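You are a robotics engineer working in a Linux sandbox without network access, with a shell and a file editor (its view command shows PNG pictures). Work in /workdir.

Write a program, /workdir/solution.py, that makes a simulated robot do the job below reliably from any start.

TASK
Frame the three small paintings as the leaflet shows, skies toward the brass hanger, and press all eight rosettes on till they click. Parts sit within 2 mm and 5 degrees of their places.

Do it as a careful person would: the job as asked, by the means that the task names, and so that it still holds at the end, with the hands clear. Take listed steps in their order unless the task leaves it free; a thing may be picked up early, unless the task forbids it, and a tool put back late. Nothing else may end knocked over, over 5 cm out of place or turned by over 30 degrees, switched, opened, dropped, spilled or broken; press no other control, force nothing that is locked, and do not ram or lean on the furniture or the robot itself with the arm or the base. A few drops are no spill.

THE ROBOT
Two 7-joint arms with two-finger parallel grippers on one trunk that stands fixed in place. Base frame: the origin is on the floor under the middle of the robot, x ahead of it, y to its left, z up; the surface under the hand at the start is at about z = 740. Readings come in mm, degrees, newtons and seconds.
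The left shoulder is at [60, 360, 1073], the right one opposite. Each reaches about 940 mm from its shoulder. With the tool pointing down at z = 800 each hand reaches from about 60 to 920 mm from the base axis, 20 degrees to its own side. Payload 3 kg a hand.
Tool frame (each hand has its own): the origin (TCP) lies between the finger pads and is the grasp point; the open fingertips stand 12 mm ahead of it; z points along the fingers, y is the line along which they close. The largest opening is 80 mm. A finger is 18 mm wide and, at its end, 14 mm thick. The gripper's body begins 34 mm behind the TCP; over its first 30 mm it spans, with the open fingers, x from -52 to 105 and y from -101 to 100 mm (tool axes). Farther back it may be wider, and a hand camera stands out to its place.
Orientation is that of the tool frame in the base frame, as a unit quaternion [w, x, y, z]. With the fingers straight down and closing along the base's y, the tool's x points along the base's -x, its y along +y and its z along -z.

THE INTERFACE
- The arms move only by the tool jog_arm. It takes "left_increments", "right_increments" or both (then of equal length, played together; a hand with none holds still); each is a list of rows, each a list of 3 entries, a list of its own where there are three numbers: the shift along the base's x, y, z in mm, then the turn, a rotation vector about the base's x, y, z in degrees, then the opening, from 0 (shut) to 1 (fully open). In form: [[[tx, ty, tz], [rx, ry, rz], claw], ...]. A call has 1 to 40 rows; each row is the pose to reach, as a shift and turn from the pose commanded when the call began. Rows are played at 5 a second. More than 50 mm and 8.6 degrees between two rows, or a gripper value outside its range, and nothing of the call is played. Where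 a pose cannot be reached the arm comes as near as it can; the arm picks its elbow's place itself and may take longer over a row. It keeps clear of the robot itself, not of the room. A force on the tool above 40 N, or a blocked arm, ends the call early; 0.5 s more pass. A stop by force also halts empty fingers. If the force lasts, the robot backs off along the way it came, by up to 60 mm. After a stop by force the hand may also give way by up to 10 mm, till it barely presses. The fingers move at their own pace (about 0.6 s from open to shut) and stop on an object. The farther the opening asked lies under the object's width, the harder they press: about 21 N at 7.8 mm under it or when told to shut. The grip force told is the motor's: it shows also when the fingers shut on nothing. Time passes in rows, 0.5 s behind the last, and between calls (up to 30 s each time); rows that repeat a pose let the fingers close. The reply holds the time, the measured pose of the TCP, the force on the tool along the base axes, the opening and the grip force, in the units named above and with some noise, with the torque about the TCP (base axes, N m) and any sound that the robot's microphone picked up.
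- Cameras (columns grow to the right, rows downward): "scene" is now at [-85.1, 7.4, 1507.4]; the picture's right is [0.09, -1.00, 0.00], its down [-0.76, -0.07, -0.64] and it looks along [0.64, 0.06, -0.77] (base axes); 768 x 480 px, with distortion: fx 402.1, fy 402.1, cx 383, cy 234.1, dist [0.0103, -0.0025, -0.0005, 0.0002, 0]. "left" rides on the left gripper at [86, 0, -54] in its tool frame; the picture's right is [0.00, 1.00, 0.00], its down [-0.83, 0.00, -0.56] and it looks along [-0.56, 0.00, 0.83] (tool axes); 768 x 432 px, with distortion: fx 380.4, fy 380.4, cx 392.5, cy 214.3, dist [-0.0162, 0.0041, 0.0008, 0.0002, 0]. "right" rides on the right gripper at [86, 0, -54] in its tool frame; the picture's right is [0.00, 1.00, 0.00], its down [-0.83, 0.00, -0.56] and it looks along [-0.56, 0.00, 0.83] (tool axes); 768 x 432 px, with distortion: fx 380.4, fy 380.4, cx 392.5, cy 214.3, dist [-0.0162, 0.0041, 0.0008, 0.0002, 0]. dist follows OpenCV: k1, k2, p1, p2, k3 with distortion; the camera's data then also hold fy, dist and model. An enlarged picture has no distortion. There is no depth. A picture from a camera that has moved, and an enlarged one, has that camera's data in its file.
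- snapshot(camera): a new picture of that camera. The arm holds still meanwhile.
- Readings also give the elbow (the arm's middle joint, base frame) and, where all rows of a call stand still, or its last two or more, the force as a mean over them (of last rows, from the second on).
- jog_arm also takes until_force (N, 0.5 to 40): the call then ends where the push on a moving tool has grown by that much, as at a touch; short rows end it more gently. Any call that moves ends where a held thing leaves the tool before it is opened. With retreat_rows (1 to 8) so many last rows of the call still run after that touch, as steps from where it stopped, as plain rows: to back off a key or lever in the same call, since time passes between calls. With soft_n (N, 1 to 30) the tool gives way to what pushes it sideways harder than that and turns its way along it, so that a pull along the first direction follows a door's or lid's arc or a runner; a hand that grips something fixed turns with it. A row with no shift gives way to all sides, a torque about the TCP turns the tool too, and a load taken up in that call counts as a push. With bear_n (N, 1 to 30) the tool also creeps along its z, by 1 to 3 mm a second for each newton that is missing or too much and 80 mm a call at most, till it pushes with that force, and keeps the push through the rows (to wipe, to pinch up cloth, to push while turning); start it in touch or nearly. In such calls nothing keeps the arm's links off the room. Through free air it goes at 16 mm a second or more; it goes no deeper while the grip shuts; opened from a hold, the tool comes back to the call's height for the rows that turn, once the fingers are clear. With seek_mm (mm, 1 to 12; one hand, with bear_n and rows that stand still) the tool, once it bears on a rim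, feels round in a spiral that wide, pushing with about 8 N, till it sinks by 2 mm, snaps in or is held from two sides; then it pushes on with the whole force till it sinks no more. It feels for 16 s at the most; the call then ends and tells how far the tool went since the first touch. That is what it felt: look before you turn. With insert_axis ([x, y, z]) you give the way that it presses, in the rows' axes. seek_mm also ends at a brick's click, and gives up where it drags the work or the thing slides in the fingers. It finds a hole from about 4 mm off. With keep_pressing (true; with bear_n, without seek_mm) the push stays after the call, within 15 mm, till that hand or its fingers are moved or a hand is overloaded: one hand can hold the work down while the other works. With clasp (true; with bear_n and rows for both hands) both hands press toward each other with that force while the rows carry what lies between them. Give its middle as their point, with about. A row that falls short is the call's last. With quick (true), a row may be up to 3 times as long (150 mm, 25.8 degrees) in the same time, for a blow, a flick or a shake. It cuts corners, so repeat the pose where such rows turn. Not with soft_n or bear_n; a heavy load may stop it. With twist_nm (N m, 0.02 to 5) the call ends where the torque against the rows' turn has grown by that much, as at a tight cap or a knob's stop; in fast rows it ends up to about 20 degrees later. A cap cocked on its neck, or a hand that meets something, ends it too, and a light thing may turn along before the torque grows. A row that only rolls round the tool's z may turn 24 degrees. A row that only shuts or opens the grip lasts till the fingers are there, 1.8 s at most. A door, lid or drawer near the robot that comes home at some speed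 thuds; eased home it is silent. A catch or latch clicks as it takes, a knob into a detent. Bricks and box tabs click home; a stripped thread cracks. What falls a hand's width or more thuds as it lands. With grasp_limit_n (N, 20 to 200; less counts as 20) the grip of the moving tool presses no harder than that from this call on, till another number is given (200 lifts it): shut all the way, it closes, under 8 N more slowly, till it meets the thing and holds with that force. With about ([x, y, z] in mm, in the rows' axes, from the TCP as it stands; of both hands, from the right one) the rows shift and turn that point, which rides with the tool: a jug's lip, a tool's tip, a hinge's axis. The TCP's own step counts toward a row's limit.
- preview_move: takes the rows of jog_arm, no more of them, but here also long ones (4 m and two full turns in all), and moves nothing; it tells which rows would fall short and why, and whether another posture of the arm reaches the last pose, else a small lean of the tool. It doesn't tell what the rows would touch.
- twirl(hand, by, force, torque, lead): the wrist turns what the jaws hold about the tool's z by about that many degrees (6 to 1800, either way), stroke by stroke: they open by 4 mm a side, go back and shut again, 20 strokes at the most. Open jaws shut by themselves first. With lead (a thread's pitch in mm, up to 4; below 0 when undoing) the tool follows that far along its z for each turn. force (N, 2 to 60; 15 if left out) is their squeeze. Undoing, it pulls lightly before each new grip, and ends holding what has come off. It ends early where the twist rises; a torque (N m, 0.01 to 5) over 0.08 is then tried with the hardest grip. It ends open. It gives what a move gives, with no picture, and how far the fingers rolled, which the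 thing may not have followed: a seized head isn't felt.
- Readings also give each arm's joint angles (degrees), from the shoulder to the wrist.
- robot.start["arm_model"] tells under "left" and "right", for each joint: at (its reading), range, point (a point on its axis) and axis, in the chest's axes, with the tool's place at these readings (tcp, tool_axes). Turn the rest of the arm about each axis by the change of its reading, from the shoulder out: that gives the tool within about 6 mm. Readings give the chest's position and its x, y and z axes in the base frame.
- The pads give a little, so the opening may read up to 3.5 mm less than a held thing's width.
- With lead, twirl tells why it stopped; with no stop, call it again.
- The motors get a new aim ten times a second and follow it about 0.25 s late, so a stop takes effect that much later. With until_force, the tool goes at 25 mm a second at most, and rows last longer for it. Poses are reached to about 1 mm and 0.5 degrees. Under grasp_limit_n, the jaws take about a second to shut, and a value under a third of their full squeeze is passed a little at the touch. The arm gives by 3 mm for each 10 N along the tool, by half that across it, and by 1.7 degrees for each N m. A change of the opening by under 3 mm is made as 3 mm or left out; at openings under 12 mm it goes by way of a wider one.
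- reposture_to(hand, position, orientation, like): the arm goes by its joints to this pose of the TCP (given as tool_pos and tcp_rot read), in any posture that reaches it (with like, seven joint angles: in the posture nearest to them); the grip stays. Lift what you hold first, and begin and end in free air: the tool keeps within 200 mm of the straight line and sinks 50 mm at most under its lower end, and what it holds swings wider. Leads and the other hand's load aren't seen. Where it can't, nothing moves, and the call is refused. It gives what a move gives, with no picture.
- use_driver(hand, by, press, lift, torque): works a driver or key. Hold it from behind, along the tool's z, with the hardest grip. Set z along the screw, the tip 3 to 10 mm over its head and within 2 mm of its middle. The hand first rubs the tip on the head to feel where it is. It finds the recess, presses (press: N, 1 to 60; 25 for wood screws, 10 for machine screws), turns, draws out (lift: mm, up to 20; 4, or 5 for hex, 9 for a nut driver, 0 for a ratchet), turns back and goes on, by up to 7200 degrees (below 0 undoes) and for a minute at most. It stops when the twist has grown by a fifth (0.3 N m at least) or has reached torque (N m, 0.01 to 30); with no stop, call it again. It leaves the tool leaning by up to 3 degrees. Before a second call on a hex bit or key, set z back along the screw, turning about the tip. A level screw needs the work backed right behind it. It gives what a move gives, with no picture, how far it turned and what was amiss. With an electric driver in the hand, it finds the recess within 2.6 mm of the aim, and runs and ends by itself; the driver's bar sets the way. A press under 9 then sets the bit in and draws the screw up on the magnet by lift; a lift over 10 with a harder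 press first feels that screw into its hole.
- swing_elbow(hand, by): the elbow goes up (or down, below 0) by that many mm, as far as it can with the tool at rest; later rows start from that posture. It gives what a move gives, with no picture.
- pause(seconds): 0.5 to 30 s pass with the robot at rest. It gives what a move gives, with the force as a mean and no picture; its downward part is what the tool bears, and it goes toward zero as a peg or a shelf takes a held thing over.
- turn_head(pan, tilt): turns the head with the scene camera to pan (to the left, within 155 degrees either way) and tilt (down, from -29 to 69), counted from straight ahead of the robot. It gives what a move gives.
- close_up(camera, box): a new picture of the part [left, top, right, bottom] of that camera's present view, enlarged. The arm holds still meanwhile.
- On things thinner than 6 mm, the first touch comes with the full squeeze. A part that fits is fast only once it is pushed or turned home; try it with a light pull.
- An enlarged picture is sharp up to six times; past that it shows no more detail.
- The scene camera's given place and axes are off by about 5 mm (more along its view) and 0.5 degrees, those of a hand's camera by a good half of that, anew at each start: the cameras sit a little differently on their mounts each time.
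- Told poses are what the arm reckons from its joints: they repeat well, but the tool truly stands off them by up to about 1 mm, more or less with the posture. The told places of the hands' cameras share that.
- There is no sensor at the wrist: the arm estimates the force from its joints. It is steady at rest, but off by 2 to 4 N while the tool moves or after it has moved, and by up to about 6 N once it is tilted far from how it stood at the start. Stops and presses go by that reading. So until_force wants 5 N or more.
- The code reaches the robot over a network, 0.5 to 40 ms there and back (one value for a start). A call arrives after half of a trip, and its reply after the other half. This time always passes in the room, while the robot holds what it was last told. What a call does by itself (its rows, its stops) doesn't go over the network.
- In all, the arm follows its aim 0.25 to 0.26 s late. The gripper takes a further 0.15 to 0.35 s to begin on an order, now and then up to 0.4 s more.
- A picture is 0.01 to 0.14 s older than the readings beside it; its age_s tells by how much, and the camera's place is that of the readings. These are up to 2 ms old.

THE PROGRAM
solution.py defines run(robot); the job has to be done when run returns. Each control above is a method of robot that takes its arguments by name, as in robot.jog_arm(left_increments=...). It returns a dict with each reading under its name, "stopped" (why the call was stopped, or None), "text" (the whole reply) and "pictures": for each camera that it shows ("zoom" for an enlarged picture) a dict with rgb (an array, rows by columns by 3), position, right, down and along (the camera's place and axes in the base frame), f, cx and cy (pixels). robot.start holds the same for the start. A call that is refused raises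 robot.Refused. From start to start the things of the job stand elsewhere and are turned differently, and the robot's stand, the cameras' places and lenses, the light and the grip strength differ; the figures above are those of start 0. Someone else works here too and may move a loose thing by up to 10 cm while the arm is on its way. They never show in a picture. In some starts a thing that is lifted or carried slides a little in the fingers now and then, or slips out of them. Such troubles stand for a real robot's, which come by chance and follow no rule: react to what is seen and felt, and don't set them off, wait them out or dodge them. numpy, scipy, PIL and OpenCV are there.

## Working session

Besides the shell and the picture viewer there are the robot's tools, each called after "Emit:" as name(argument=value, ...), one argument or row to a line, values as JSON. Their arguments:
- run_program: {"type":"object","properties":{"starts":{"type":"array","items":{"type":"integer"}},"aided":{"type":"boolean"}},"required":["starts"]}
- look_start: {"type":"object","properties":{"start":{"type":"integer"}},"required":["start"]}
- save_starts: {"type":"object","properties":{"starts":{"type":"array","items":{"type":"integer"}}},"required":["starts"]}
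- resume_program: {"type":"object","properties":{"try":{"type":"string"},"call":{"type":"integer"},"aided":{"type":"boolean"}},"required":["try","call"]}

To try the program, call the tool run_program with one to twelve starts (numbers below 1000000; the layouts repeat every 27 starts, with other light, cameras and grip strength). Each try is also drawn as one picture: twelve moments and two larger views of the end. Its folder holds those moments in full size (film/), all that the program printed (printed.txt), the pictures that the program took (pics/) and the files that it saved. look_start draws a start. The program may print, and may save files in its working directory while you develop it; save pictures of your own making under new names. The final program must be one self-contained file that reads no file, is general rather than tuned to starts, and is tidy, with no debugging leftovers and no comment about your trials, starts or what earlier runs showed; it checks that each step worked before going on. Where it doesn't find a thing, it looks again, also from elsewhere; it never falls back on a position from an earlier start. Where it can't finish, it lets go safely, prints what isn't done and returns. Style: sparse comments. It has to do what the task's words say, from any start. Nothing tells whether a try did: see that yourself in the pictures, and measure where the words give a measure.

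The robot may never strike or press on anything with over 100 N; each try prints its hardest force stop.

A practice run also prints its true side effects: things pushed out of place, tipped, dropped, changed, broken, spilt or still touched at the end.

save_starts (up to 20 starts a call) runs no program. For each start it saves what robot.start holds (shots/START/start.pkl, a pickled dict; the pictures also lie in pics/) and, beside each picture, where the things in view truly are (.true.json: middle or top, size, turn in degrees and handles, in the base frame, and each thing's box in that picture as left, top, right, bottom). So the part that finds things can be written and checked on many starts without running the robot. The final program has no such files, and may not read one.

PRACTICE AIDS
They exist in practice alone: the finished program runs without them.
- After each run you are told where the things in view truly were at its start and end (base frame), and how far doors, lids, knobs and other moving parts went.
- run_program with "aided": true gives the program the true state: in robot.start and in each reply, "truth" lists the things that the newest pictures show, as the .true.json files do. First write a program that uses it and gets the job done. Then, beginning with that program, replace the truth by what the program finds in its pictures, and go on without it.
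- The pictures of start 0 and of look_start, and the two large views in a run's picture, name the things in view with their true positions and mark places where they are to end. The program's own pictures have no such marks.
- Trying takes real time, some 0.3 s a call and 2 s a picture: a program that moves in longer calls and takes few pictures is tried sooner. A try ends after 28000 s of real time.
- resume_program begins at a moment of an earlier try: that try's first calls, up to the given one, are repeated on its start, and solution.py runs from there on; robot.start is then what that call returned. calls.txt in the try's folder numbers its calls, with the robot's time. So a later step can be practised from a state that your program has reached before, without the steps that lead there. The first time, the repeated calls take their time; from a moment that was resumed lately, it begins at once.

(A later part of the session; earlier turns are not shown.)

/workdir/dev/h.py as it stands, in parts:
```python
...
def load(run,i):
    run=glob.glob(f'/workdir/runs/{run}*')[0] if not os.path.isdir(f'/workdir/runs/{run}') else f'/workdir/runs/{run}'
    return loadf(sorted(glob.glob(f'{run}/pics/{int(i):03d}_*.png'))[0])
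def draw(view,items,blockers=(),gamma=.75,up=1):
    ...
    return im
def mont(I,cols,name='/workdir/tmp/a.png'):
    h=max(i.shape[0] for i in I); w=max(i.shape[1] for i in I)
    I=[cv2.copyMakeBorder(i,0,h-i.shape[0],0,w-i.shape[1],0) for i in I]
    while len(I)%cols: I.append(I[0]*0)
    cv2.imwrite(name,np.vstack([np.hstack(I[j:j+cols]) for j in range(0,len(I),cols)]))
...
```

View /workdir/runs/009_start0/film.png

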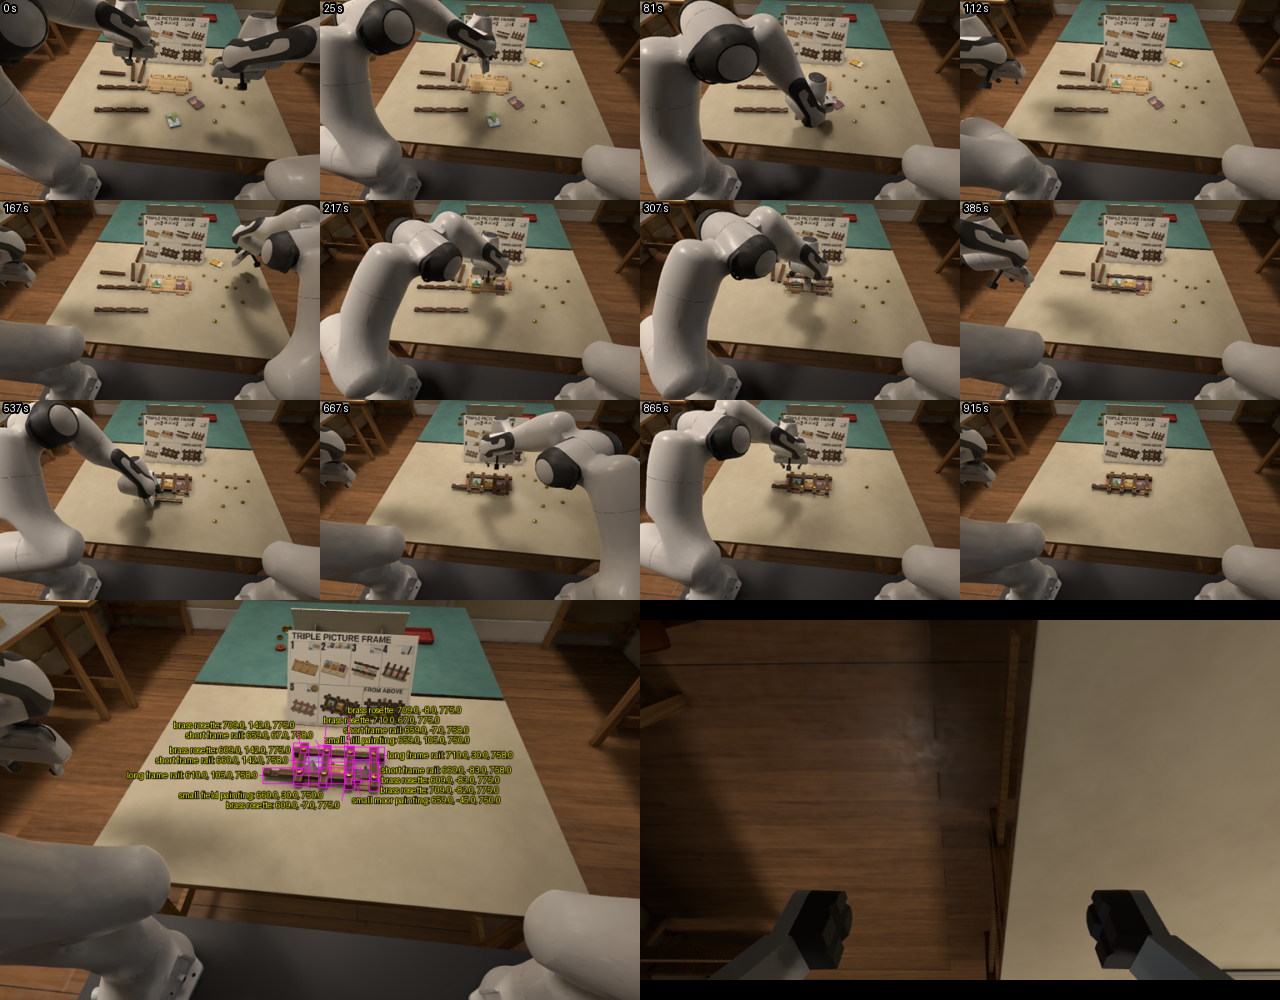

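```bash
cd /workdir/runs/009_start0; grep -E "SETBACK|END|Trace|^choose|^prepare" log.txt | cut -c1-200; awk '/^choose rosette/{n++} n==2' log.txt | cut -c1-230 | head -60
```

```text
prepare (array([659.25,  30.97, 740.  ,   0.  ,   0.  ,   0.18]), array([204.26, -18.79,   0.  ,   0.  ,   0.  ,   1.06]), ['hill painting', 'field painting', 'moor painting'], [array([ 0.4 ,  2.94, -
choose hill painting at [ 399.24  -10.05 -158.9 ] -> slot [ 0. 75.] cost -0.2 left tool [ 399.24  -10.05  756.2  -158.9 ] open 74 grip [ 0.  16.2  0. ] (0.6s)
choose moor painting at [ 528.93 -134.16   37.87] -> slot [  0. -75.] cost -0.3 right tool [ 528.93 -134.16  756.2    37.87] open 74 grip [ 0.  16.2  0. ] (0.4s)
choose field painting at [ 897.92 -293.99 -121.35] -> ASIDE [505.  25.] cost 7.9 right tool [ 882.32 -319.61  758.55   58.65] open 74 grip [30.   18.55 20.  ] (0.3s)
choose field painting at [505.55  23.41 -89.88] -> slot [0. 0.] cost 0.2 left tool [505.55  23.41 756.2  -89.88] open 74 grip [ 0.  16.2  0. ] (0.2s)
choose long rail at [432.97 275.98  95.21] -> slot [50.  0.] cost -0.5 left tool [432.97 275.98 760.5  -84.79] open 40 grip [ 0.  20.5  0. ] (0.5s)
choose long rail at [598.59 318.64  94.02] -> slot [-50.   0.] cost -0.5 left tool [598.59 318.64 760.5  -85.98] open 40 grip [ 0.  20.5  0. ] (0.3s)
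SETBACK the long rail does not go in
choose long rail at [529.75  25.18  89.84] -> slot [-50.   0.] cost 0.2 left tool [529.75  25.18 760.5  -90.16] open 40 grip [ 0.  20.5  0. ] (0.2s)
choose short rail at [741.05 213.83  -1.38] -> slot [   0.  -112.5] cost -0.8 left tool [741.05 213.83 760.5   -1.38] open 40 grip [ 0.  20.5  0. ] (0.9s)
choose short rail at [748.98 274.48  10.49] -> slot [  0.  -37.5] cost -0.8 left tool [748.98 274.48 760.5   10.49] open 40 grip [ 0.  20.5  0. ] (0.6s)
choose short rail at [719.8  406.75  88.61] -> slot [ 0.  37.5] cost -0.4 left tool [719.8  406.75 760.5  -91.39] open 40 grip [ 0.  20.5  0. ] (0.4s)
choose short rail at [943.09 262.96 176.41] -> ASIDE [530.  25.] cost 9.0 left tool [869.39 270.09 762.85  -3.59] open 33 grip [-74.    22.85  20.  ] (0.3s)
choose short rail at [528.55  26.61  90.07] -> slot [  0.  112.5] cost -0.1 left tool [528.55  26.61 760.5  -89.93] open 40 grip [ 0.  20.5  0. ] (0.3s)
choose rosette at [ 732. -471.    0.] -> slot [-50.   37.5] cost -0.9 right tool [ 732.  -471.   754.2   -0. ] open 36 grip [ 0.  14.2  0. ] (0.4s)
choose rosette at [ 664. -379.    0.] -> slot [ 50.  -37.5] cost -0.7 right tool [ 664.  -379.   754.2   -0. ] open 36 grip [ 0.  14.2  0. ] (0.4s)
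choose rosette at [ 556. -403.    0.] -> slot [-50.  -37.5] cost -0.7 right tool [ 556.  -403.   754.2   -0. ] open 36 grip [ 0.  14.2  0. ] (0.3s)
choose rosette at [ 760. -195.    0.] -> slot [-50.  112.5] cost -0.6 right tool [ 760.  -195.   754.2   -0. ] open 36 grip [ 0.  14.2  0. ] (0.3s)
choose rosette at [ 516. -287.    0.] -> slot [  50.  -112.5] cost -0.5 right tool [ 516.  -287.   754.2   -0. ] open 36 grip [ 0.  14.2  0. ] (0.2s)
choose rosette at [ 720. -267.    0.] -> slot [ -50.  -112.5] cost -0.5 right tool [ 720.  -267.   754.2   -0. ] open 36 grip [ 0.  14.2  0. ] (0.2s)
choose rosette at [ 412. -231.    0.] -> slot [ 50.  112.5] cost -0.1 left tool [ 412.  -231.   754.2  -36. ] open 36 grip [ 0.  14.2  0. ] (0.1s)
choose rosette at [ 671.9  -330.96   -2.9 ] -> slot [50.  37.5] cost 0.3 right tool [ 671.9  -330.96  755.58   -2.9 ] open 36 grip [ 0.   15.58 10.  ] (0.0s)
END 1356s calls 613
choose rosette at [ 664. -379.    0.] -> slot [ 50.  -37.5] cost -0.7 right tool [ 664.  -379.   754.2   -0. ] open 36 grip [ 0.  14.2  0. ] (0.4s)
  #402 jog_ r n23 [ 314.   270.2 -175.8]  -> [664.6, -378.6, 823.5] w 80.0 F [-1.3, -0.3, -0.8] t 638.8 
    fit172 inspect rosette q 0.87 d [  5.82  -2.15  -1.68  -0.01  -0.01 -12.  ] at [ 669.82 -381.15  738.32  -12.  ] truth [669.0, -382.0, 747.0] yaw -174.0 tilt 0 z [740.0, 753.0]
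    fit173 inspect rosette q 0.87 d [ 4.26  1.62 -1.68 -0.02 -0.05 -3.23] at [ 672.26 -329.38  738.32   -3.23] truth [671.0, -331.0, 747.0] yaw -93.0 tilt 0 z [740.0, 753.0]
  #404 jog_ r n5 [  5.22  -2.55 -44.3 ]  -> [669.4, -381.7, 779.2] w 35.7 F [-1.7, 0.7, 0.3] t 640.9 
  #405 jog_ r n2 [ 0.42  0.55 -7.  ]  -> [670.5, -380.8, 772.8] w 35.7 F [-0.7, -1.0, 0.0] t 641.9 
  #406 jog_ r n2 [ -0.68  -0.35 -18.6 ] {'until_force': 7} -> [669.3, -381.7, 753.7] w 35.7 F [-0.2, -0.2, -0.3] t 643.3 
  #407 jog_ r n3 [0. 0. 0.]  -> [669.3, -381.8, 753.8] w 18.9 F [-0.4, -0.2, -0.2] t 644.9 
  #408 jog_ r n3 [ 0.  0. 12.]  -> [669.5, -381.6, 766.1] w 18.9 F [-1.3, 0.0, -1.0] t 646.0 
    fit174 measure_load rosette q 0.85 d [ 0.58  0.73 -0.09 -0.12  0.38 -0.27] at [ 670.22 -380.93  751.81  -12.2 ] 
measure_load tool in part [-0.61 -0.74 14.29  0.12 -0.38  0.27] cam in tool [ 86.79   0.77 -54.49] (0.8s)
pick rosette at [ 669.82 -381.15  -12.  ] -> slot [ 50.  -37.5] cost 0.0 right tool [ 669.82 -381.15  754.2   -12.  ] open 36 grip [ 0.  14.2  0. ] (17.5s)
  #411 jog_ r n20 [ 40.46 375.31  32.78]  -> [709.3, -6.1, 798.8] w 18.9 F [-0.6, 0.7, -2.3] t 650.7 
  #412 jog_ r n2 [ 0.66 -0.19 -4.01] {'until_force': 8} -> [710.7, -6.0, 794.2] w 18.9 F [0.1, -0.4, -0.7] t 651.6 
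    fit175 measure_load rosette q 0.84 d [-0.03  0.05  0.01 -0.09  0.09 -0.04] at [711.19  -5.22 779.92   0.04] 
measure_load tool in part [-0.58 -0.8  14.28  0.21 -0.47  0.31] cam in tool [ 86.59   1.03 -54.57] (0.9s)
    fit176 measure_board board q 0.90 d [-0.58 -0.62  0.57 -0.09  0.08 -0.01] at [659.8   31.09 740.57   0.26] 
  #415 jog_ r n4 [-1.25 -0.92  1.13] {'until_force': 8} -> [709.2, -7.6, 795.8] w 18.9 F [-0.4, 0.3, 0.7] t 653.4 
    fit177 measure_load rosette q 0.88 d [ 0.49  0.43 -0.19  0.07 -0.07  0.22] at [710.28  -6.49 781.33   0.25] 
measure_load tool in part [-1.07 -1.22 14.47  0.14 -0.4   0.09] cam in tool [ 86.16   1.19 -54.3 ] (0.8s)
    fit178 measure_board board q 0.91 d [ 0.39  0.27  0.51 -0.09  0.09 -0.  ] at [660.19  31.36 740.51   0.26] 
  #418 jog_ r n4 [ 0.16  0.52 -0.34] {'until_force': 8} -> [710.0, -6.4, 795.8] w 18.9 F [-2.3, 0.5, -3.3] t 655.1 
    fit179 measure_load rosette q 0.88 d [-0.25 -0.35  0.27 -0.15  0.05 -0.01] at [710.82  -5.49 781.61   0.36] 
measure_load tool in part [-0.83 -0.89 14.19  0.29 -0.45  0.1 ] cam in tool [ 86.36   1.02 -54.59] (0.8s)
    fit180 measure_board board q 0.92 d [-0.17 -0.2   0.61 -0.08  0.07  0.  ] at [660.02  31.17 740.61   0.26] 
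  #421 jog_ r n4 [-0.59 -0.55 -0.5 ] {'until_force': 8} -> [709.0, -7.1, 795.1] w 18.9 F [-0.7, -0.7, -1.6] t 656.8 
    fit181 measure_load rosette q 0.90 d [-0.16  0.33 -0.05  0.09  0.01 -0.1 ] at [709.54  -5.88 780.85   0.26] 
measure_load tool in part [-0.67 -1.21 14.24  0.2  -0.47  0.2 ] cam in tool [ 86.49   1.31 -54.6 ] (0.9s)
    fit182 measure_board board q 0.91 d [-0.27  0.18  0.6  -0.06  0.07 -0.02] at [659.74  31.34 740.6    0.24] 
  #424 jog_ r n4 [ 0.29 -0.02  0.22] {'until_force': 8} -> [709.4, -7.0, 795.6] w 18.9 F [-0.5, 0.0, -0.6] t 658.5 
    fit183 measure_load rosette q 0.87 d [ 0.41 -0.06 -0.03  0.   -0.06  0.06] at [710.48  -5.8  781.33   0.32] 
measure_load tool in part [-1.07 -1.15 14.27  0.2  -0.4   0.14] cam in tool [ 86.16   1.32 -54.39] (0.8s)
    fit184 measure_board board q 0.92 d [ 0.32 -0.11  0.58 -0.07  0.1   0.01] at [660.06  31.23 740.58   0.26] 
line_up [ 0.17  0.19 13.8   0.22 -0.16 -0.  ] (17.8s)
  #427 jog_ r n2 [  0.    0.  -18.8] {'until_force': 28} -> [710.6, -7.1, 781.5] w 18.7 F [-1.0, -0.3, 9.8] t 660.2 
  #428 jog_ r n3 [0. 0. 0.]  -> [710.5, -7.4, 781.7] w 23.5 F [0.4, -0.6, 0.6] t 662.6 
  #429 jog_ r n3 [ 0.  0. 60.]  -> [709.5, -6.9, 836.7] w 23.5 F [1.4, 0.6, -0.5] t 663.8 
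  #430 jog_ r n3 [0. 0. 0.]  -> [709.6, -6.9, 836.8] w 79.8 F [1.4, 0.5, -0.6] t 665.5 
    fit185 measure_board board q 0.88 d [-0.39 -0.18  0.44 -0.1   0.1  -0.03] at [659.68  31.05 740.44   0.22] 
    fit186 check rosette q 0.86 d [ 1.8  -0.26 -1.52  0.53  0.38  3.05] at [711.67  -6.46 765.9    3.27] truth [710.0, -8.0, 775.0] yaw -159.0 tilt 0 z [768.0, 782.0]
  #432 jog_ r n2 [ 0.   0.  23.2]  -> [709.2, -7.3, 859.4] w 79.8 F [-0.7, 2.2, -1.5] t 666.7 
  #433 jog_ r n26 [-256.57 -459.07  100.43]  -> [452.6, -466.1, 959.7] w 79.8 F [1.2, -0.3, -0.7] t 672.5 
  #434 jog_ r n11 [-102.6 -183.9   40.3]  -> [349.7, -650.0, 1000.7] w 79.8 F [0.4, 0.7, -2.5] t 675.2 
  #435 repo r n1 0  -> [350.0, -650.1, 999.9] w 79.8 F [-1.3, -0.1, 1.3] t 676.3 
survey 6 loose of 6 (13.9s)
```

```bash
cd /workdir/runs/009_start0; grep -ci click log.txt; awk '/^choose long/{n++} n==2' log.txt | grep -v "^measure_load" | cut -c1-190 | head -42; grep "until_force': 28" log.txt | cut -c1-200
```

```text
0
choose long rail at [598.59 318.64  94.02] -> slot [-50.   0.] cost -0.5 left tool [598.59 318.64 760.5  -85.98] open 40 grip [ 0.  20.5  0. ] (0.3s)
  #163 jog_ l n23 [ 249.09 -332.26 -169.2 ]  -> [599.6, 317.6, 829.7] w 79.8 F [0.3, 0.2, 1.3] t 285.0 
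    fit71 inspect long rail q 0.92 d [-0.73 -0.6   0.3   0.01  0.06 -0.04] at [599.24 317.96 740.3   93.98] truth [600.0, 318.0, 749.0] yaw -86.0 tilt 0 z [740.0, 758.0]
    fit72 inspect short rail q 0.75 d [ 1.19 -1.04 -0.06  0.01  0.    0.07] at [741.05 213.83 739.94  -1.38] truth [741.0, 214.0, 749.0] yaw -1.0 tilt 0 z [740.0, 758.0]
  #165 jog_ l n5 [ -0.36   0.36 -44.2 ]  -> [598.9, 318.4, 786.0] w 39.7 F [-0.3, 0.6, 1.0] t 287.3 
  #166 jog_ l n2 [ 0.34 -0.44 -7.5 ]  -> [598.9, 318.4, 778.0] w 39.7 F [-0.4, -1.0, 1.1] t 288.3 
  #167 jog_ l n2 [  0.34  -0.44 -17.5 ] {'until_force': 7} -> [599.1, 318.2, 760.9] w 39.7 F [-0.1, 0.2, 0.9] t 289.7 
  #168 jog_ l n3 [0. 0. 0.]  -> [599.1, 318.2, 761.0] w 23.5 F [-1.0, -0.4, 0.6] t 291.2 
  #169 jog_ l n3 [ 0.  0. 12.]  -> [599.9, 317.6, 772.6] w 23.5 F [-0.9, -1.1, 0.0] t 292.4 
    fit73 measure_load long rail q 0.97 d [ 0.57 -0.9   0.26  0.34  0.07  0.08] at [598.95 316.99 752.36 -86.03] 
pick long rail at [599.24 317.96  93.98] -> slot [-50.   0.] cost 0.0 left tool [599.24 317.96 760.5  -86.02] open 40 grip [ 0.  20.5  0. ] (13.8s)
  #171 jog_ l n16 [  10.71 -286.71   34.69]  -> [609.7, 30.7, 807.7] w 23.5 F [-0.2, -0.4, 0.7] t 296.3 
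  #172 jog_ l n2 [ 0.91  0.19 -6.96] {'until_force': 8} -> [611.4, 31.2, 801.1] w 23.5 F [-0.4, -0.3, -1.3] t 297.3 
    fit74 measure_load long rail q 0.94 d [-0.33  0.13 -0.51 -0.04  0.03 -0.05] at [610.7   30.86 780.35 -89.65] 
    fit75 measure_board board q 0.88 d [ 0.28  0.16  0.28 -0.08 -0.02 -0.02] at [659.94  30.6  740.28   0.12] 
  #174 jog_ l n4 [-0.66 -0.41  0.41] {'until_force': 8} -> [610.1, 31.0, 801.1] w 23.5 F [-1.0, 0.7, 0.2] t 298.9 
    fit76 measure_load long rail q 0.95 d [ 0.07 -0.07  0.13 -0.06 -0.1  -0.05] at [609.14  30.75 780.49 -90.19] 
    fit77 measure_board board q 0.87 d [-0.27  0.    0.45 -0.13  0.    0.  ] at [659.67  30.6  740.45   0.13] 
  #176 jog_ l n4 [ 0.44 -0.13  0.47] {'until_force': 8} -> [610.9, 31.0, 801.4] w 23.5 F [-0.7, -1.6, 0.5] t 300.4 
    fit78 measure_load long rail q 0.93 d [0.18 0.02 0.14 0.03 0.1  0.01] at [610.    30.44 780.93 -90.09] 
    fit79 measure_board board q 0.86 d [ 0.14 -0.08  0.42 -0.11 -0.02 -0.  ] at [659.82  30.52 740.42   0.12] 
  #178 jog_ l n4 [-0.24 -0.02 -0.03] {'until_force': 8} -> [610.9, 31.0, 801.7] w 23.5 F [-0.8, -0.8, 0.0] t 302.0 
    fit80 measure_load long rail q 0.95 d [-0.07  0.09 -0.11  0.11 -0.04  0.11] at [610.11  30.5  781.12 -89.74] 
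    fit81 measure_board board q 0.87 d [ 0.05  0.12  0.34 -0.11 -0.01  0.02] at [659.87  30.64 740.34   0.15] 
  #180 jog_ l n4 [-0.26 -0.   -0.29] {'until_force': 8} -> [610.7, 31.1, 801.1] w 23.5 F [-1.0, -1.4, 1.0] t 303.6 
    fit82 measure_load long rail q 0.96 d [ 0.02 -0.1   0.09 -0.06 -0.08 -0.01] at [609.83  30.59 780.61 -89.75] 
    fit83 measure_board board q 0.88 d [-0.05 -0.01  0.35 -0.1  -0.   -0.  ] at [659.82  30.64 740.35   0.14] 
line_up [-0.01  0.01 31.26 -0.01 -0.09  0.1 ] (18.5s)
  #182 jog_ l n3 [  0.     0.   -32.26] {'until_force': 12} -> [610.9, 30.9, 774.1] w 23.5 F [-1.8, -0.5, 0.7] t 305.9 stopped in row 3 (left hand): the force on the tool changed by as much 
  #183 jog_ l n3 [ 0.   0.  31.5]  -> [611.1, 31.3, 804.9] w 23.5 F [-0.6, 1.0, -0.3] t 307.1 
  #184 jog_ l n3 [-0.41 -0.35 -1.41]  -> [611.1, 30.7, 803.8] w 23.5 F [0.2, 0.9, 1.5] t 308.2 
  #185 jog_ l n2 [-0.41  0.25 -2.81] {'until_force': 8} -> [610.4, 30.7, 800.8] w 23.5 F [-0.5, 0.9, -0.1] t 309.1 
    fit84 measure_load long rail q 0.97 d [-0.13  0.12  0.06  0.26 -1.37 -0.04] at [609.72  30.04 780.39 -89.79] 
    fit85 measure_board board q 0.89 d [ 0.3  -0.09  0.37 -0.12  0.01 -0.  ] at [660.12  30.54 740.37   0.14] 
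  #187 jog_ l n4 [ 0.5  -0.06  0.5 ] {'until_force': 8} -> [610.7, 31.1, 801.1] w 23.5 F [-1.0, 0.4, 0.0] t 310.7 
    fit86 measure_load long rail q 0.94 d [ 0.2  -0.18  0.06  0.03  0.1  -0.01] at [609.67  30.67 780.75 -90.12] 
    fit87 measure_board board q 0.89 d [-0.   -0.26  0.31 -0.13 -0.03 -0.  ] at [660.12  30.29 740.31   0.14] 
  #189 jog_ l n4 [ 0.36 -0.5   0.04] {'until_force': 8} -> [611.5, 30.8, 800.9] w 23.5 F [-0.9, -0.8, 0.3] t 312.3 
    fit88 measure_load long rail q 0.93 d [-0.18 -0.02 -0.06 -0.08 -0.11 -0.03] at [610.47  30.56 780.48 -90.  ] 
    fit89 measure_board board q 0.89 d [-0.06  0.23  0.34 -0.12 -0.03 -0.02] at [660.06  30.51 740.34   0.12] 
  #191 jog_ l n4 [-0.49 -0.15  0.33] {'until_force': 8} -> [610.7, 30.3, 801.7] w 23.5 F [1.0, 0.1, -0.4] t 313.9 
    fit90 measure_load long rail q 0.96 d [ 0.18  0.16 -0.13  0.    0.02 -0.  ] at [609.86  30.02 781.15 -89.84] 
  #392 jog_ r n2 [  0.     0.   -18.93] {'until_force': 28} -> [611.3, 68.3, 781.4] w 18.7 F [-1.1, -0.4, 9.2] t 618.2 
  #427 jog_ r n2 [  0.    0.  -18.8] {'until_force': 28} -> [710.6, -7.1, 781.5] w 18.7 F [-1.0, -0.3, 9.8] t 660.2 
  #457 jog_ r n2 [  0.     0.   -18.55] {'until_force': 28} -> [610.6, -7.0, 782.2] w 19.3 F [0.5, 0.0, 10.4] t 699.5 
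  #495 jog_ r n2 [  0.     0.   -18.52] {'until_force': 28} -> [609.9, 143.2, 782.0] w 19.3 F [0.5, -0.4, 9.2] t 745.5 
  #518 jog_ r n2 [  0.     0.   -17.42] {'until_force': 28} -> [710.2, -82.3, 782.5] w 19.3 F [-1.1, -1.9, 9.1] t 779.7 
  #548 jog_ r n2 [  0.     0.   -18.57] {'until_force': 28} -> [609.2, -82.3, 780.9] w 19.7 F [2.1, -0.5, 9.5] t 817.8 
  #576 jog_ l n2 [  0.     0.   -18.91] {'until_force': 28} -> [710.1, 141.9, 781.9] w 19.3 F [-2.0, 1.3, 10.2] t 860.6 
  #605 jog_ r n2 [  0.     0.   -19.12] {'until_force': 28} -> [710.1, 68.0, 783.5] w 19.5 F [-2.4, -0.9, 10.7] t 898.2 
```

```bash
cd /workdir/runs/009_start0; awk '/^choose long/{n++} /^choose short/{n=9} n==2||n==3' log.txt | grep -v -E "^measure_load|until_force': 8|measure_board" | cut -c1-170 | tail -n +28
```

```text
  #196 jog_ l n3 [  0.     0.   -32.07] {'until_force': 12} -> [610.8, 30.8, 773.8] w 23.5 F [-2.0, 1.5, 2.1] t 319.1 stopped in row 3 (left hand): the force on the tool 
  #197 jog_ l n3 [ 0.   0.  31.5]  -> [611.3, 31.1, 804.6] w 23.5 F [-0.8, -0.2, 0.1] t 320.2 
  #198 jog_ l n3 [-0.37 -0.52 -1.11]  -> [611.2, 30.2, 804.1] w 23.5 F [0.1, -0.1, 0.2] t 321.4 
    fit94 measure_load long rail q 0.95 d [-0.12  0.31 -0.07 -0.12 -1.48  0.09] at [609.75  30.06 780.36 -89.82] 
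    fit96 measure_load long rail q 0.95 d [-0.19  0.02  0.22  0.16  0.03  0.04] at [609.92  30.71 780.67 -90.02] 
    fit98 measure_load long rail q 0.93 d [ 0.16 -0.66  0.37 -0.17 -0.13 -0.08] at [610.38  30.69 781.34 -89.69] 
    fit100 measure_load long rail q 0.93 d [ 0.13  0.06 -0.08 -0.01  0.2   0.06] at [609.67  30.53 780.46 -89.96] 
    fit102 measure_load long rail q 0.94 d [-0.05  0.36 -0.14  0.14 -0.17  0.02] at [610.16  29.97 781.32 -90.02] 
line_up [-0.01  0.14 31.07  0.15 -0.3   0.4 ] (17.9s)
  #210 jog_ l n3 [  0.     0.   -32.07] {'until_force': 12} -> [610.9, 30.5, 773.9] w 23.5 F [-1.3, 0.7, 1.1] t 332.3 stopped in row 3 (left hand): the force on the tool 
  #211 jog_ l n3 [ 0.   0.  31.5]  -> [611.2, 31.0, 804.7] w 23.5 F [-0.5, -1.4, 0.3] t 333.4 
SETBACK the long rail does not go in
  #212 jog_ l n6 [-80.43  -5.99 -32.52]  -> [531.2, 24.5, 772.5] w 23.5 F [0.0, -1.4, 0.7] t 335.3 
  #213 jog_ l n2 [ -0.43   0.51 -13.32] {'until_force': 6} -> [530.6, 24.8, 760.6] w 23.5 F [-0.1, 0.3, 2.1] t 336.7 stopped in row 2 (left hand): the force on the tool c
  #214 jog_ l n3 [0. 0. 0.]  -> [530.6, 24.9, 760.7] w 28.6 F [0.0, 0.2, 1.0] t 338.2 
  #215 jog_ l n5 [ 0.   0.  99.3]  -> [530.7, 24.7, 860.4] w 28.6 F [-1.2, -0.7, 0.6] t 339.8 
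  #216 jog_ l n26 [-145.73  504.27  112.58]  -> [384.5, 530.0, 972.1] w 80.0 F [-0.6, 0.6, 1.6] t 346.3 
  #217 jog_ l n7 [-34.5 120.   27.9]  -> [350.2, 649.8, 1000.4] w 80.0 F [-1.5, 0.0, 0.0] t 348.3 
  #218 repo l n1 0  -> [350.1, 650.3, 1000.4] w 80.0 F [-1.6, -0.8, 0.5] t 349.5 
survey 13 loose of 13 (14.5s)
choose long rail at [529.75  25.18  89.84] -> slot [-50.   0.] cost 0.2 left tool [529.75  25.18 760.5  -90.16] open 40 grip [ 0.  20.5  0. ] (0.2s)
  #221 jog_ l n26 [ 144.88 -504.13 -137.02]  -> [494.4, 145.8, 862.9] w 80.0 F [-1.2, 0.4, -0.1] t 357.1 
  #222 jog_ l n7 [  35.35 -120.62  -32.4 ]  -> [529.7, 25.4, 830.9] w 80.0 F [0.0, -0.2, -1.1] t 359.1 
    fit104 inspect long rail q 0.91 d [-0.26  0.02  0.21 -0.    0.05  0.01] at [529.73  24.92 740.21  89.85] truth [531.0, 25.0, 749.0] yaw -90.0 tilt 0 z [740.0, 758.0]
  #224 jog_ l n5 [  0.03  -0.48 -45.4 ]  -> [530.7, 24.7, 784.8] w 39.9 F [-0.9, -1.5, 0.1] t 361.3 
  #225 jog_ l n2 [-0.97  0.22 -6.3 ]  -> [529.3, 24.5, 779.2] w 39.9 F [0.6, -0.1, 0.5] t 362.2 
  #226 jog_ l n2 [  0.43   0.42 -18.7 ] {'until_force': 7} -> [529.8, 25.2, 759.9] w 39.9 F [-0.1, -0.6, 1.2] t 363.7 
  #227 jog_ l n3 [0. 0. 0.]  -> [529.8, 25.2, 760.0] w 23.5 F [-0.1, -0.7, 2.2] t 365.2 
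  #228 jog_ l n3 [ 0.  0. 12.]  -> [529.8, 25.5, 772.2] w 23.5 F [0.0, -1.0, 0.4] t 366.4 
    fit105 measure_load long rail q 0.96 d [-2.17 -0.76  0.81  0.43 -0.01 -0.33] at [529.11  27.67 752.51 -90.66] 
pick long rail at [529.73  24.92  89.85] -> slot [-50.   0.] cost 0.0 left tool [529.73  24.92 760.5  -90.15] open 40 grip [ 0.  20.5  0. ] (22.8s)
  #230 jog_ l n6 [81.19  2.54 37.47]  -> [611.0, 28.1, 809.9] w 23.5 F [-0.6, 0.1, -1.2] t 368.2 
    fit106 measure_load long rail q 0.93 d [-0.41 -0.08  0.05 -0.11  0.02  0.03] at [609.94  30.75 780.76 -89.74] 
    fit108 measure_load long rail q 0.93 d [ 0.15 -0.21  0.16 -0.07  0.01 -0.02] at [609.91  30.2  780.62 -89.84] 
line_up [ 0.08  0.09 31.07 -0.36  0.02 -0.03] (4.2s)
  #235 jog_ l n3 [  0.     0.   -32.07] {'until_force': 12} -> [611.0, 27.5, 769.2] w 23.5 F [0.1, 1.0, 1.3] t 373.2 stopped in row 3 (left hand): the force on the tool c
  #236 jog_ l n3 [0. 0. 0.]  -> [610.9, 27.5, 769.2] w 28.6 F [0.5, 0.4, 1.0] t 374.8 
  #237 jog_ l n3 [ 0.  0. 60.]  -> [611.7, 28.0, 829.7] w 28.6 F [-0.6, -1.6, 1.7] t 375.9 
  #238 jog_ l n3 [0. 0. 0.]  -> [611.4, 27.9, 829.3] w 79.8 F [-0.9, -0.4, 0.9] t 377.8 
    fit111 check long rail q 0.57 d [ 0.34  0.02 -0.32  0.22 -0.12 -0.12] at [610.    29.87 749.47 -89.87] truth [611.0, 105.0, 758.0] yaw -90.0 tilt 0 z [749.0, 767.0]
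  #240 jog_ l n3 [ 0.   0.  30.7]  -> [610.8, 27.6, 860.2] w 79.8 F [-1.3, 0.1, -0.7] t 379.2 
  #241 jog_ l n26 [-203.75  486.25  109.22]  -> [407.3, 514.0, 968.7] w 79.8 F [0.8, -0.3, 0.4] t 384.9 
  #242 jog_ l n8 [-57.3 136.   31.3]  -> [349.1, 649.7, 1000.4] w 79.8 F [-1.4, -0.8, -0.2] t 387.1 
survey 12 loose of 12 (10.5s)
```

```bash
cd /workdir; cat > dev/m.py <<'E'
import sys,cv2,numpy as np,glob
run=sorted(glob.glob(f'/workdir/runs/{sys.argv[1]}*'),key=len)[0]; cols=int(sys.argv[2]); I=[]
for i in sys.argv[3:]:
    f=f'{run}/fit{int(i[1:]):03d}.jpg' if i[0]=='f' else sorted(glob.glob(f'{run}/pics/{int(i):03d}_*.png'))[0]
    im=cv2.imread(f)
    if i[0]!='f': im=((im/255.)**.75*255).astype('u1')
    if im.shape[1]>768: im=cv2.resize(im,None,fx=768/im.shape[1],fy=768/im.shape[1],interpolation=cv2.INTER_AREA)
    cv2.putText(im,i,(5,25),0,.8,(0,255,255),2); I.append(im)
h=max(i.shape[0] for i in I); I=[cv2.copyMakeBorder(i,0,h-i.shape[0],0,768-i.shape[1],0) for i in I]
while len(I)%cols: I.append(I[0]*0)
cv2.imwrite('/workdir/tmp/a.png',np.vstack([np.hstack(I[j:j+cols]) for j in range(0,len(I),cols)]))
E
python3 dev/m.py 009 2 f104 f105 f111 f83; ls runs/009_start0/pics | wc -l; sed -n 221,232p runs/009_start0/calls.txt | cut -c1-150
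```

```text
424
221 357.1 s jog_arm
222 359.1 s jog_arm
223 359.1 s snapshot
224 361.3 s jog_arm
225 362.2 s jog_arm
226 363.7 s jog_arm
227 365.2 s jog_arm
228 366.4 s jog_arm
229 366.4 s snapshot
230 368.2 s jog_arm
231 369.4 s jog_arm
232 369.4 s snapshot
```

View /workdir/tmp/a.png

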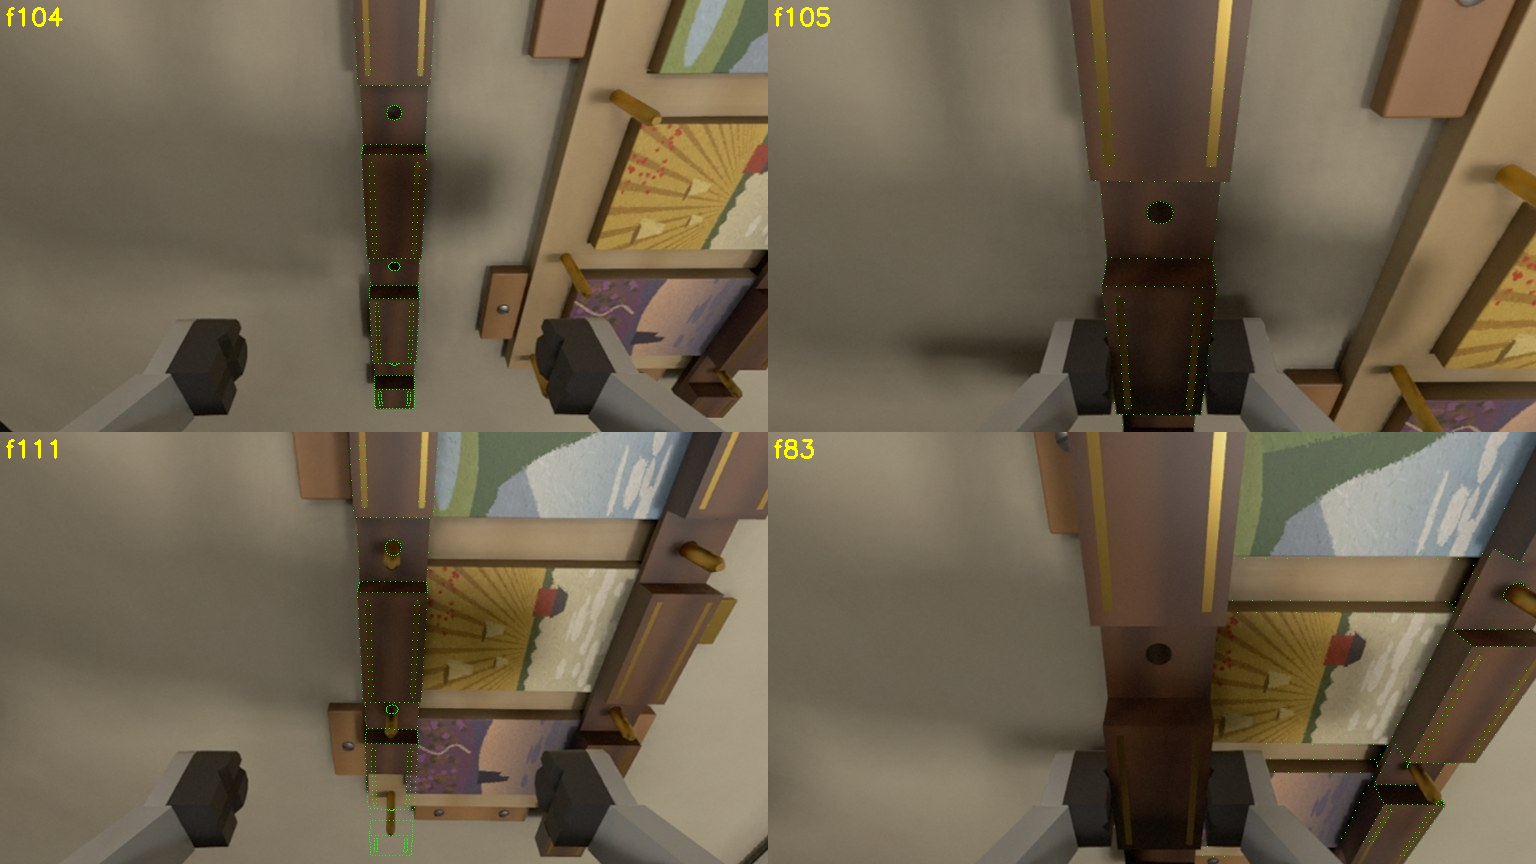

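```bash
cd /workdir/runs/009_start0; grep -E " check " log.txt | cut -c5-200; grep -E "^line_up" log.txt | tr '\n' ' '; grep -E "until_force': (7|12)\}" log.txt | grep stopped | cut -c1-130; grep -m1 "stopped in row" log.txt
```

```text
fit34 check hill painting q 0.86 d [ 0.26 -0.06 -0.61 -0.33 -0.32 -0.55] at [659.41 105.41 745.19  -0.35] truth [660.0, 105.0, 750.0] yaw -90.0 tilt 0 z [746.0, 755.0]
fit48 check moor painting q 0.79 d [ 0.25  0.23 -0.31 -0.35  0.22  0.04] at [659.82 -43.24 745.68   0.27] truth [660.0, -44.0, 750.0] yaw -90.0 tilt 0 z [746.0, 755.0]
fit58 check field painting q 0.79 d [ 0.79  0.16 -0.83 -0.11 -0.4  -0.33] at [660.1   30.77 745.36  -0.14] truth [660.0, 30.0, 750.0] yaw -90.0 tilt 0 z [746.0, 755.0]
fit70 check long rail q 0.89 d [0.03 0.09 0.   0.26 0.03 0.01] at [709.76  30.53 749.38 -89.85] truth [710.0, 30.0, 758.0] yaw 90.0 tilt 0 z [749.0, 767.0]
fit111 check long rail q 0.57 d [ 0.34  0.02 -0.32  0.22 -0.12 -0.12] at [610.    29.87 749.47 -89.87] truth [611.0, 105.0, 758.0] yaw -90.0 tilt 0 z [749.0, 767.0]
fit121 check short rail q 0.90 d [-0.23 -0.09  0.06 -0.1   0.12 -0.06] at [659.84 -82.41 749.46   0.23] truth [661.0, -83.0, 758.0] yaw 0.0 tilt 0 z [749.0, 767.0]
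fit135 check short rail q 0.86 d [-0.4   0.16 -0.31 -0.11  0.02 -0.  ] at [659.84  -6.83 749.17   0.14] truth [660.0, -7.0, 758.0] yaw 0.0 tilt 0 z [749.0, 767.0]
fit149 check short rail q 0.85 d [-0.35 -0.08  0.11 -0.13  0.16  0.16] at [659.38  67.7  749.17   0.28] truth [660.0, 68.0, 758.0] yaw -180.0 tilt 0 z [749.0, 767.0]
fit165 check short rail q 0.84 d [ 0.91  0.1  -0.76 -0.05  0.09 -0.11] at [660.92 143.28 748.82  -0.  ] truth [661.0, 143.0, 758.0] yaw 0.0 tilt 0 z [749.0, 767.0]
fit171 check rosette q 0.90 d [ 1.3   0.07 -0.14  1.24 -0.01 -1.53] at [611.25  69.8  767.18  34.74] truth [762.0, -197.0, 747.0] yaw -132.0 tilt 0 z [740.0, 753.0]
fit186 check rosette q 0.86 d [ 1.8  -0.26 -1.52  0.53  0.38  3.05] at [711.67  -6.46 765.9    3.27] truth [710.0, -8.0, 775.0] yaw -159.0 tilt 0 z [768.0, 782.0]
fit196 check rosette q 0.83 d [ 1.34  0.23 -1.16 -0.13  0.44  0.97] at [611.02  -6.13 766.66   1.16] truth [610.0, -7.0, 775.0] yaw -125.0 tilt 0 z [768.0, 782.0]
fit210 check rosette q 0.94 d [ 1.07  0.23 -1.15  0.3  -0.16  1.16] at [610.1  144.34 766.73  37.36] truth [609.0, 142.0, 775.0] yaw -89.0 tilt 0 z [768.0, 782.0]
fit216 check rosette q 0.82 d [ 1.03  0.18 -0.87 -0.07  0.28 -0.2 ] at [710.59 -81.51 766.91   0.1 ] truth [709.0, -82.0, 775.0] yaw 54.0 tilt 0 z [768.0, 782.0]
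fit227 check rosette q 0.80 d [ 1.51 -0.08 -1.86 -0.17  0.05  0.25] at [611.06 -81.76 766.24   0.56] truth [609.0, -83.0, 775.0] yaw 90.0 tilt 0 z [768.0, 782.0]
fit235 check rosette q 0.94 d [ 1.32 -0.22 -1.07  0.44  1.09 -1.12] at [710.51 142.41 766.07  -1.05] truth [709.0, 142.0, 775.0] yaw -55.0 tilt 0 z [768.0, 782.0]
fit245 check rosette q 0.69 d [ 2.5  -0.08 -1.07  0.26  0.22  0.52] at [711.74  68.54 766.58   0.69] truth [710.0, 67.0, 775.0] yaw -90.0 tilt 0 z [768.0, 782.0]
line_up [-0.12  0.08  9.29  0.13 -0.24 -0.14] (12.6s) line_up [ 0.07  0.27  8.16 -0.17  0.32  0.17] (13.8s) line_up [ 0.28  0.21  9.21  0.22 -0.13 -0.13] (3.6s) line_up [ 0.08 -0.21 31.31 -0.04 -0.07  0.07] (12.1s) line_up [-0.01  0.01 31.26 -0.01 -0.09  0.1 ] (18.5s) line_up [ 0.11 -0.08 31.07  0.06 -0.08 -0.01] (23.2s) line_up [-0.01  0.14 31.07  0.15 -0.3   0.4 ] (17.9s) line_up [ 0.08  0.09 31.07 -0.36  0.02 -0.03] (4.2s) line_up [ 0.2  -0.2  23.62 -0.34  0.17  0.01] (3.3s) line_up [-0.32  0.01 23.49  0.14  0.04 -0.14] (9.0s) line_up [ 0.01  0.26 24.31  0.17  0.13  0.09] (12.5s) line_up [ 0.06  0.21 24.19 -0.05 -0.17 -0.47] (19.2s) line_up [ 0.04  0.07 13.93  0.26  0.29  0.  ] (2.1s) line_up [ 0.17  0.19 13.8   0.22 -0.16 -0.  ] (17.8s) line_up [ 0.19 -0.27 13.55  0.01 -0.22 -0.  ] (11.3s) line_up [ 0.37  0.85 13.52 -0.06 -0.32 -0.11] (24.4s) line_up [ 0.33 -0.21 12.42 -0.18 -0.16  0.  ] (2.3s) line_up [-0.09  0.32 13.57 -0.47 -0.04  0.  ] (9.5s) line_up [-0.02 -0.14 13.91  0.07 -0.06 -0.  ] (7.8s) line_up [-0.02  0.14 14.12 -0.06  0.14 -0.  ] (11.9s)   #52 jog_ l n2 [  0.     0.   -10.29] {'until_force': 7} -> [660.1, 104.9, 762.6] w 56.9 F [-1.1, 0.2, 1.8] t 101.1 stopped in ro
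  #153 jog_ l n3 [  0.     0.   -32.31] {'until_force': 12} -> [710.8, 30.7, 769.8] w 23.5 F [-0.3, -1.2, 1.2] t 263.6 stopped in 
  #182 jog_ l n3 [  0.     0.   -32.26] {'until_force': 12} -> [610.9, 30.9, 774.1] w 23.5 F [-1.8, -0.5, 0.7] t 305.9 stopped in 
  #196 jog_ l n3 [  0.     0.   -32.07] {'until_force': 12} -> [610.8, 30.8, 773.8] w 23.5 F [-2.0, 1.5, 2.1] t 319.1 stopped in r
  #210 jog_ l n3 [  0.     0.   -32.07] {'until_force': 12} -> [610.9, 30.5, 773.9] w 23.5 F [-1.3, 0.7, 1.1] t 332.3 stopped in r
  #235 jog_ l n3 [  0.     0.   -32.07] {'until_force': 12} -> [611.0, 27.5, 769.2] w 23.5 F [0.1, 1.0, 1.3] t 373.2 stopped in ro
  #52 jog_ l n2 [  0.     0.   -10.29] {'until_force': 7} -> [660.1, 104.9, 762.6] w 56.9 F [-1.1, 0.2, 1.8] t 101.1 stopped in row 2 (left hand): the force on the tool changed by as much as was asked; the commanded pose now lies on the row's line, as far along as the tool got stopped in row 2 (left hand): the force on the tool changed by as much as was asked; the commanded pose now lies on the row's line, as far along as the tool got
```

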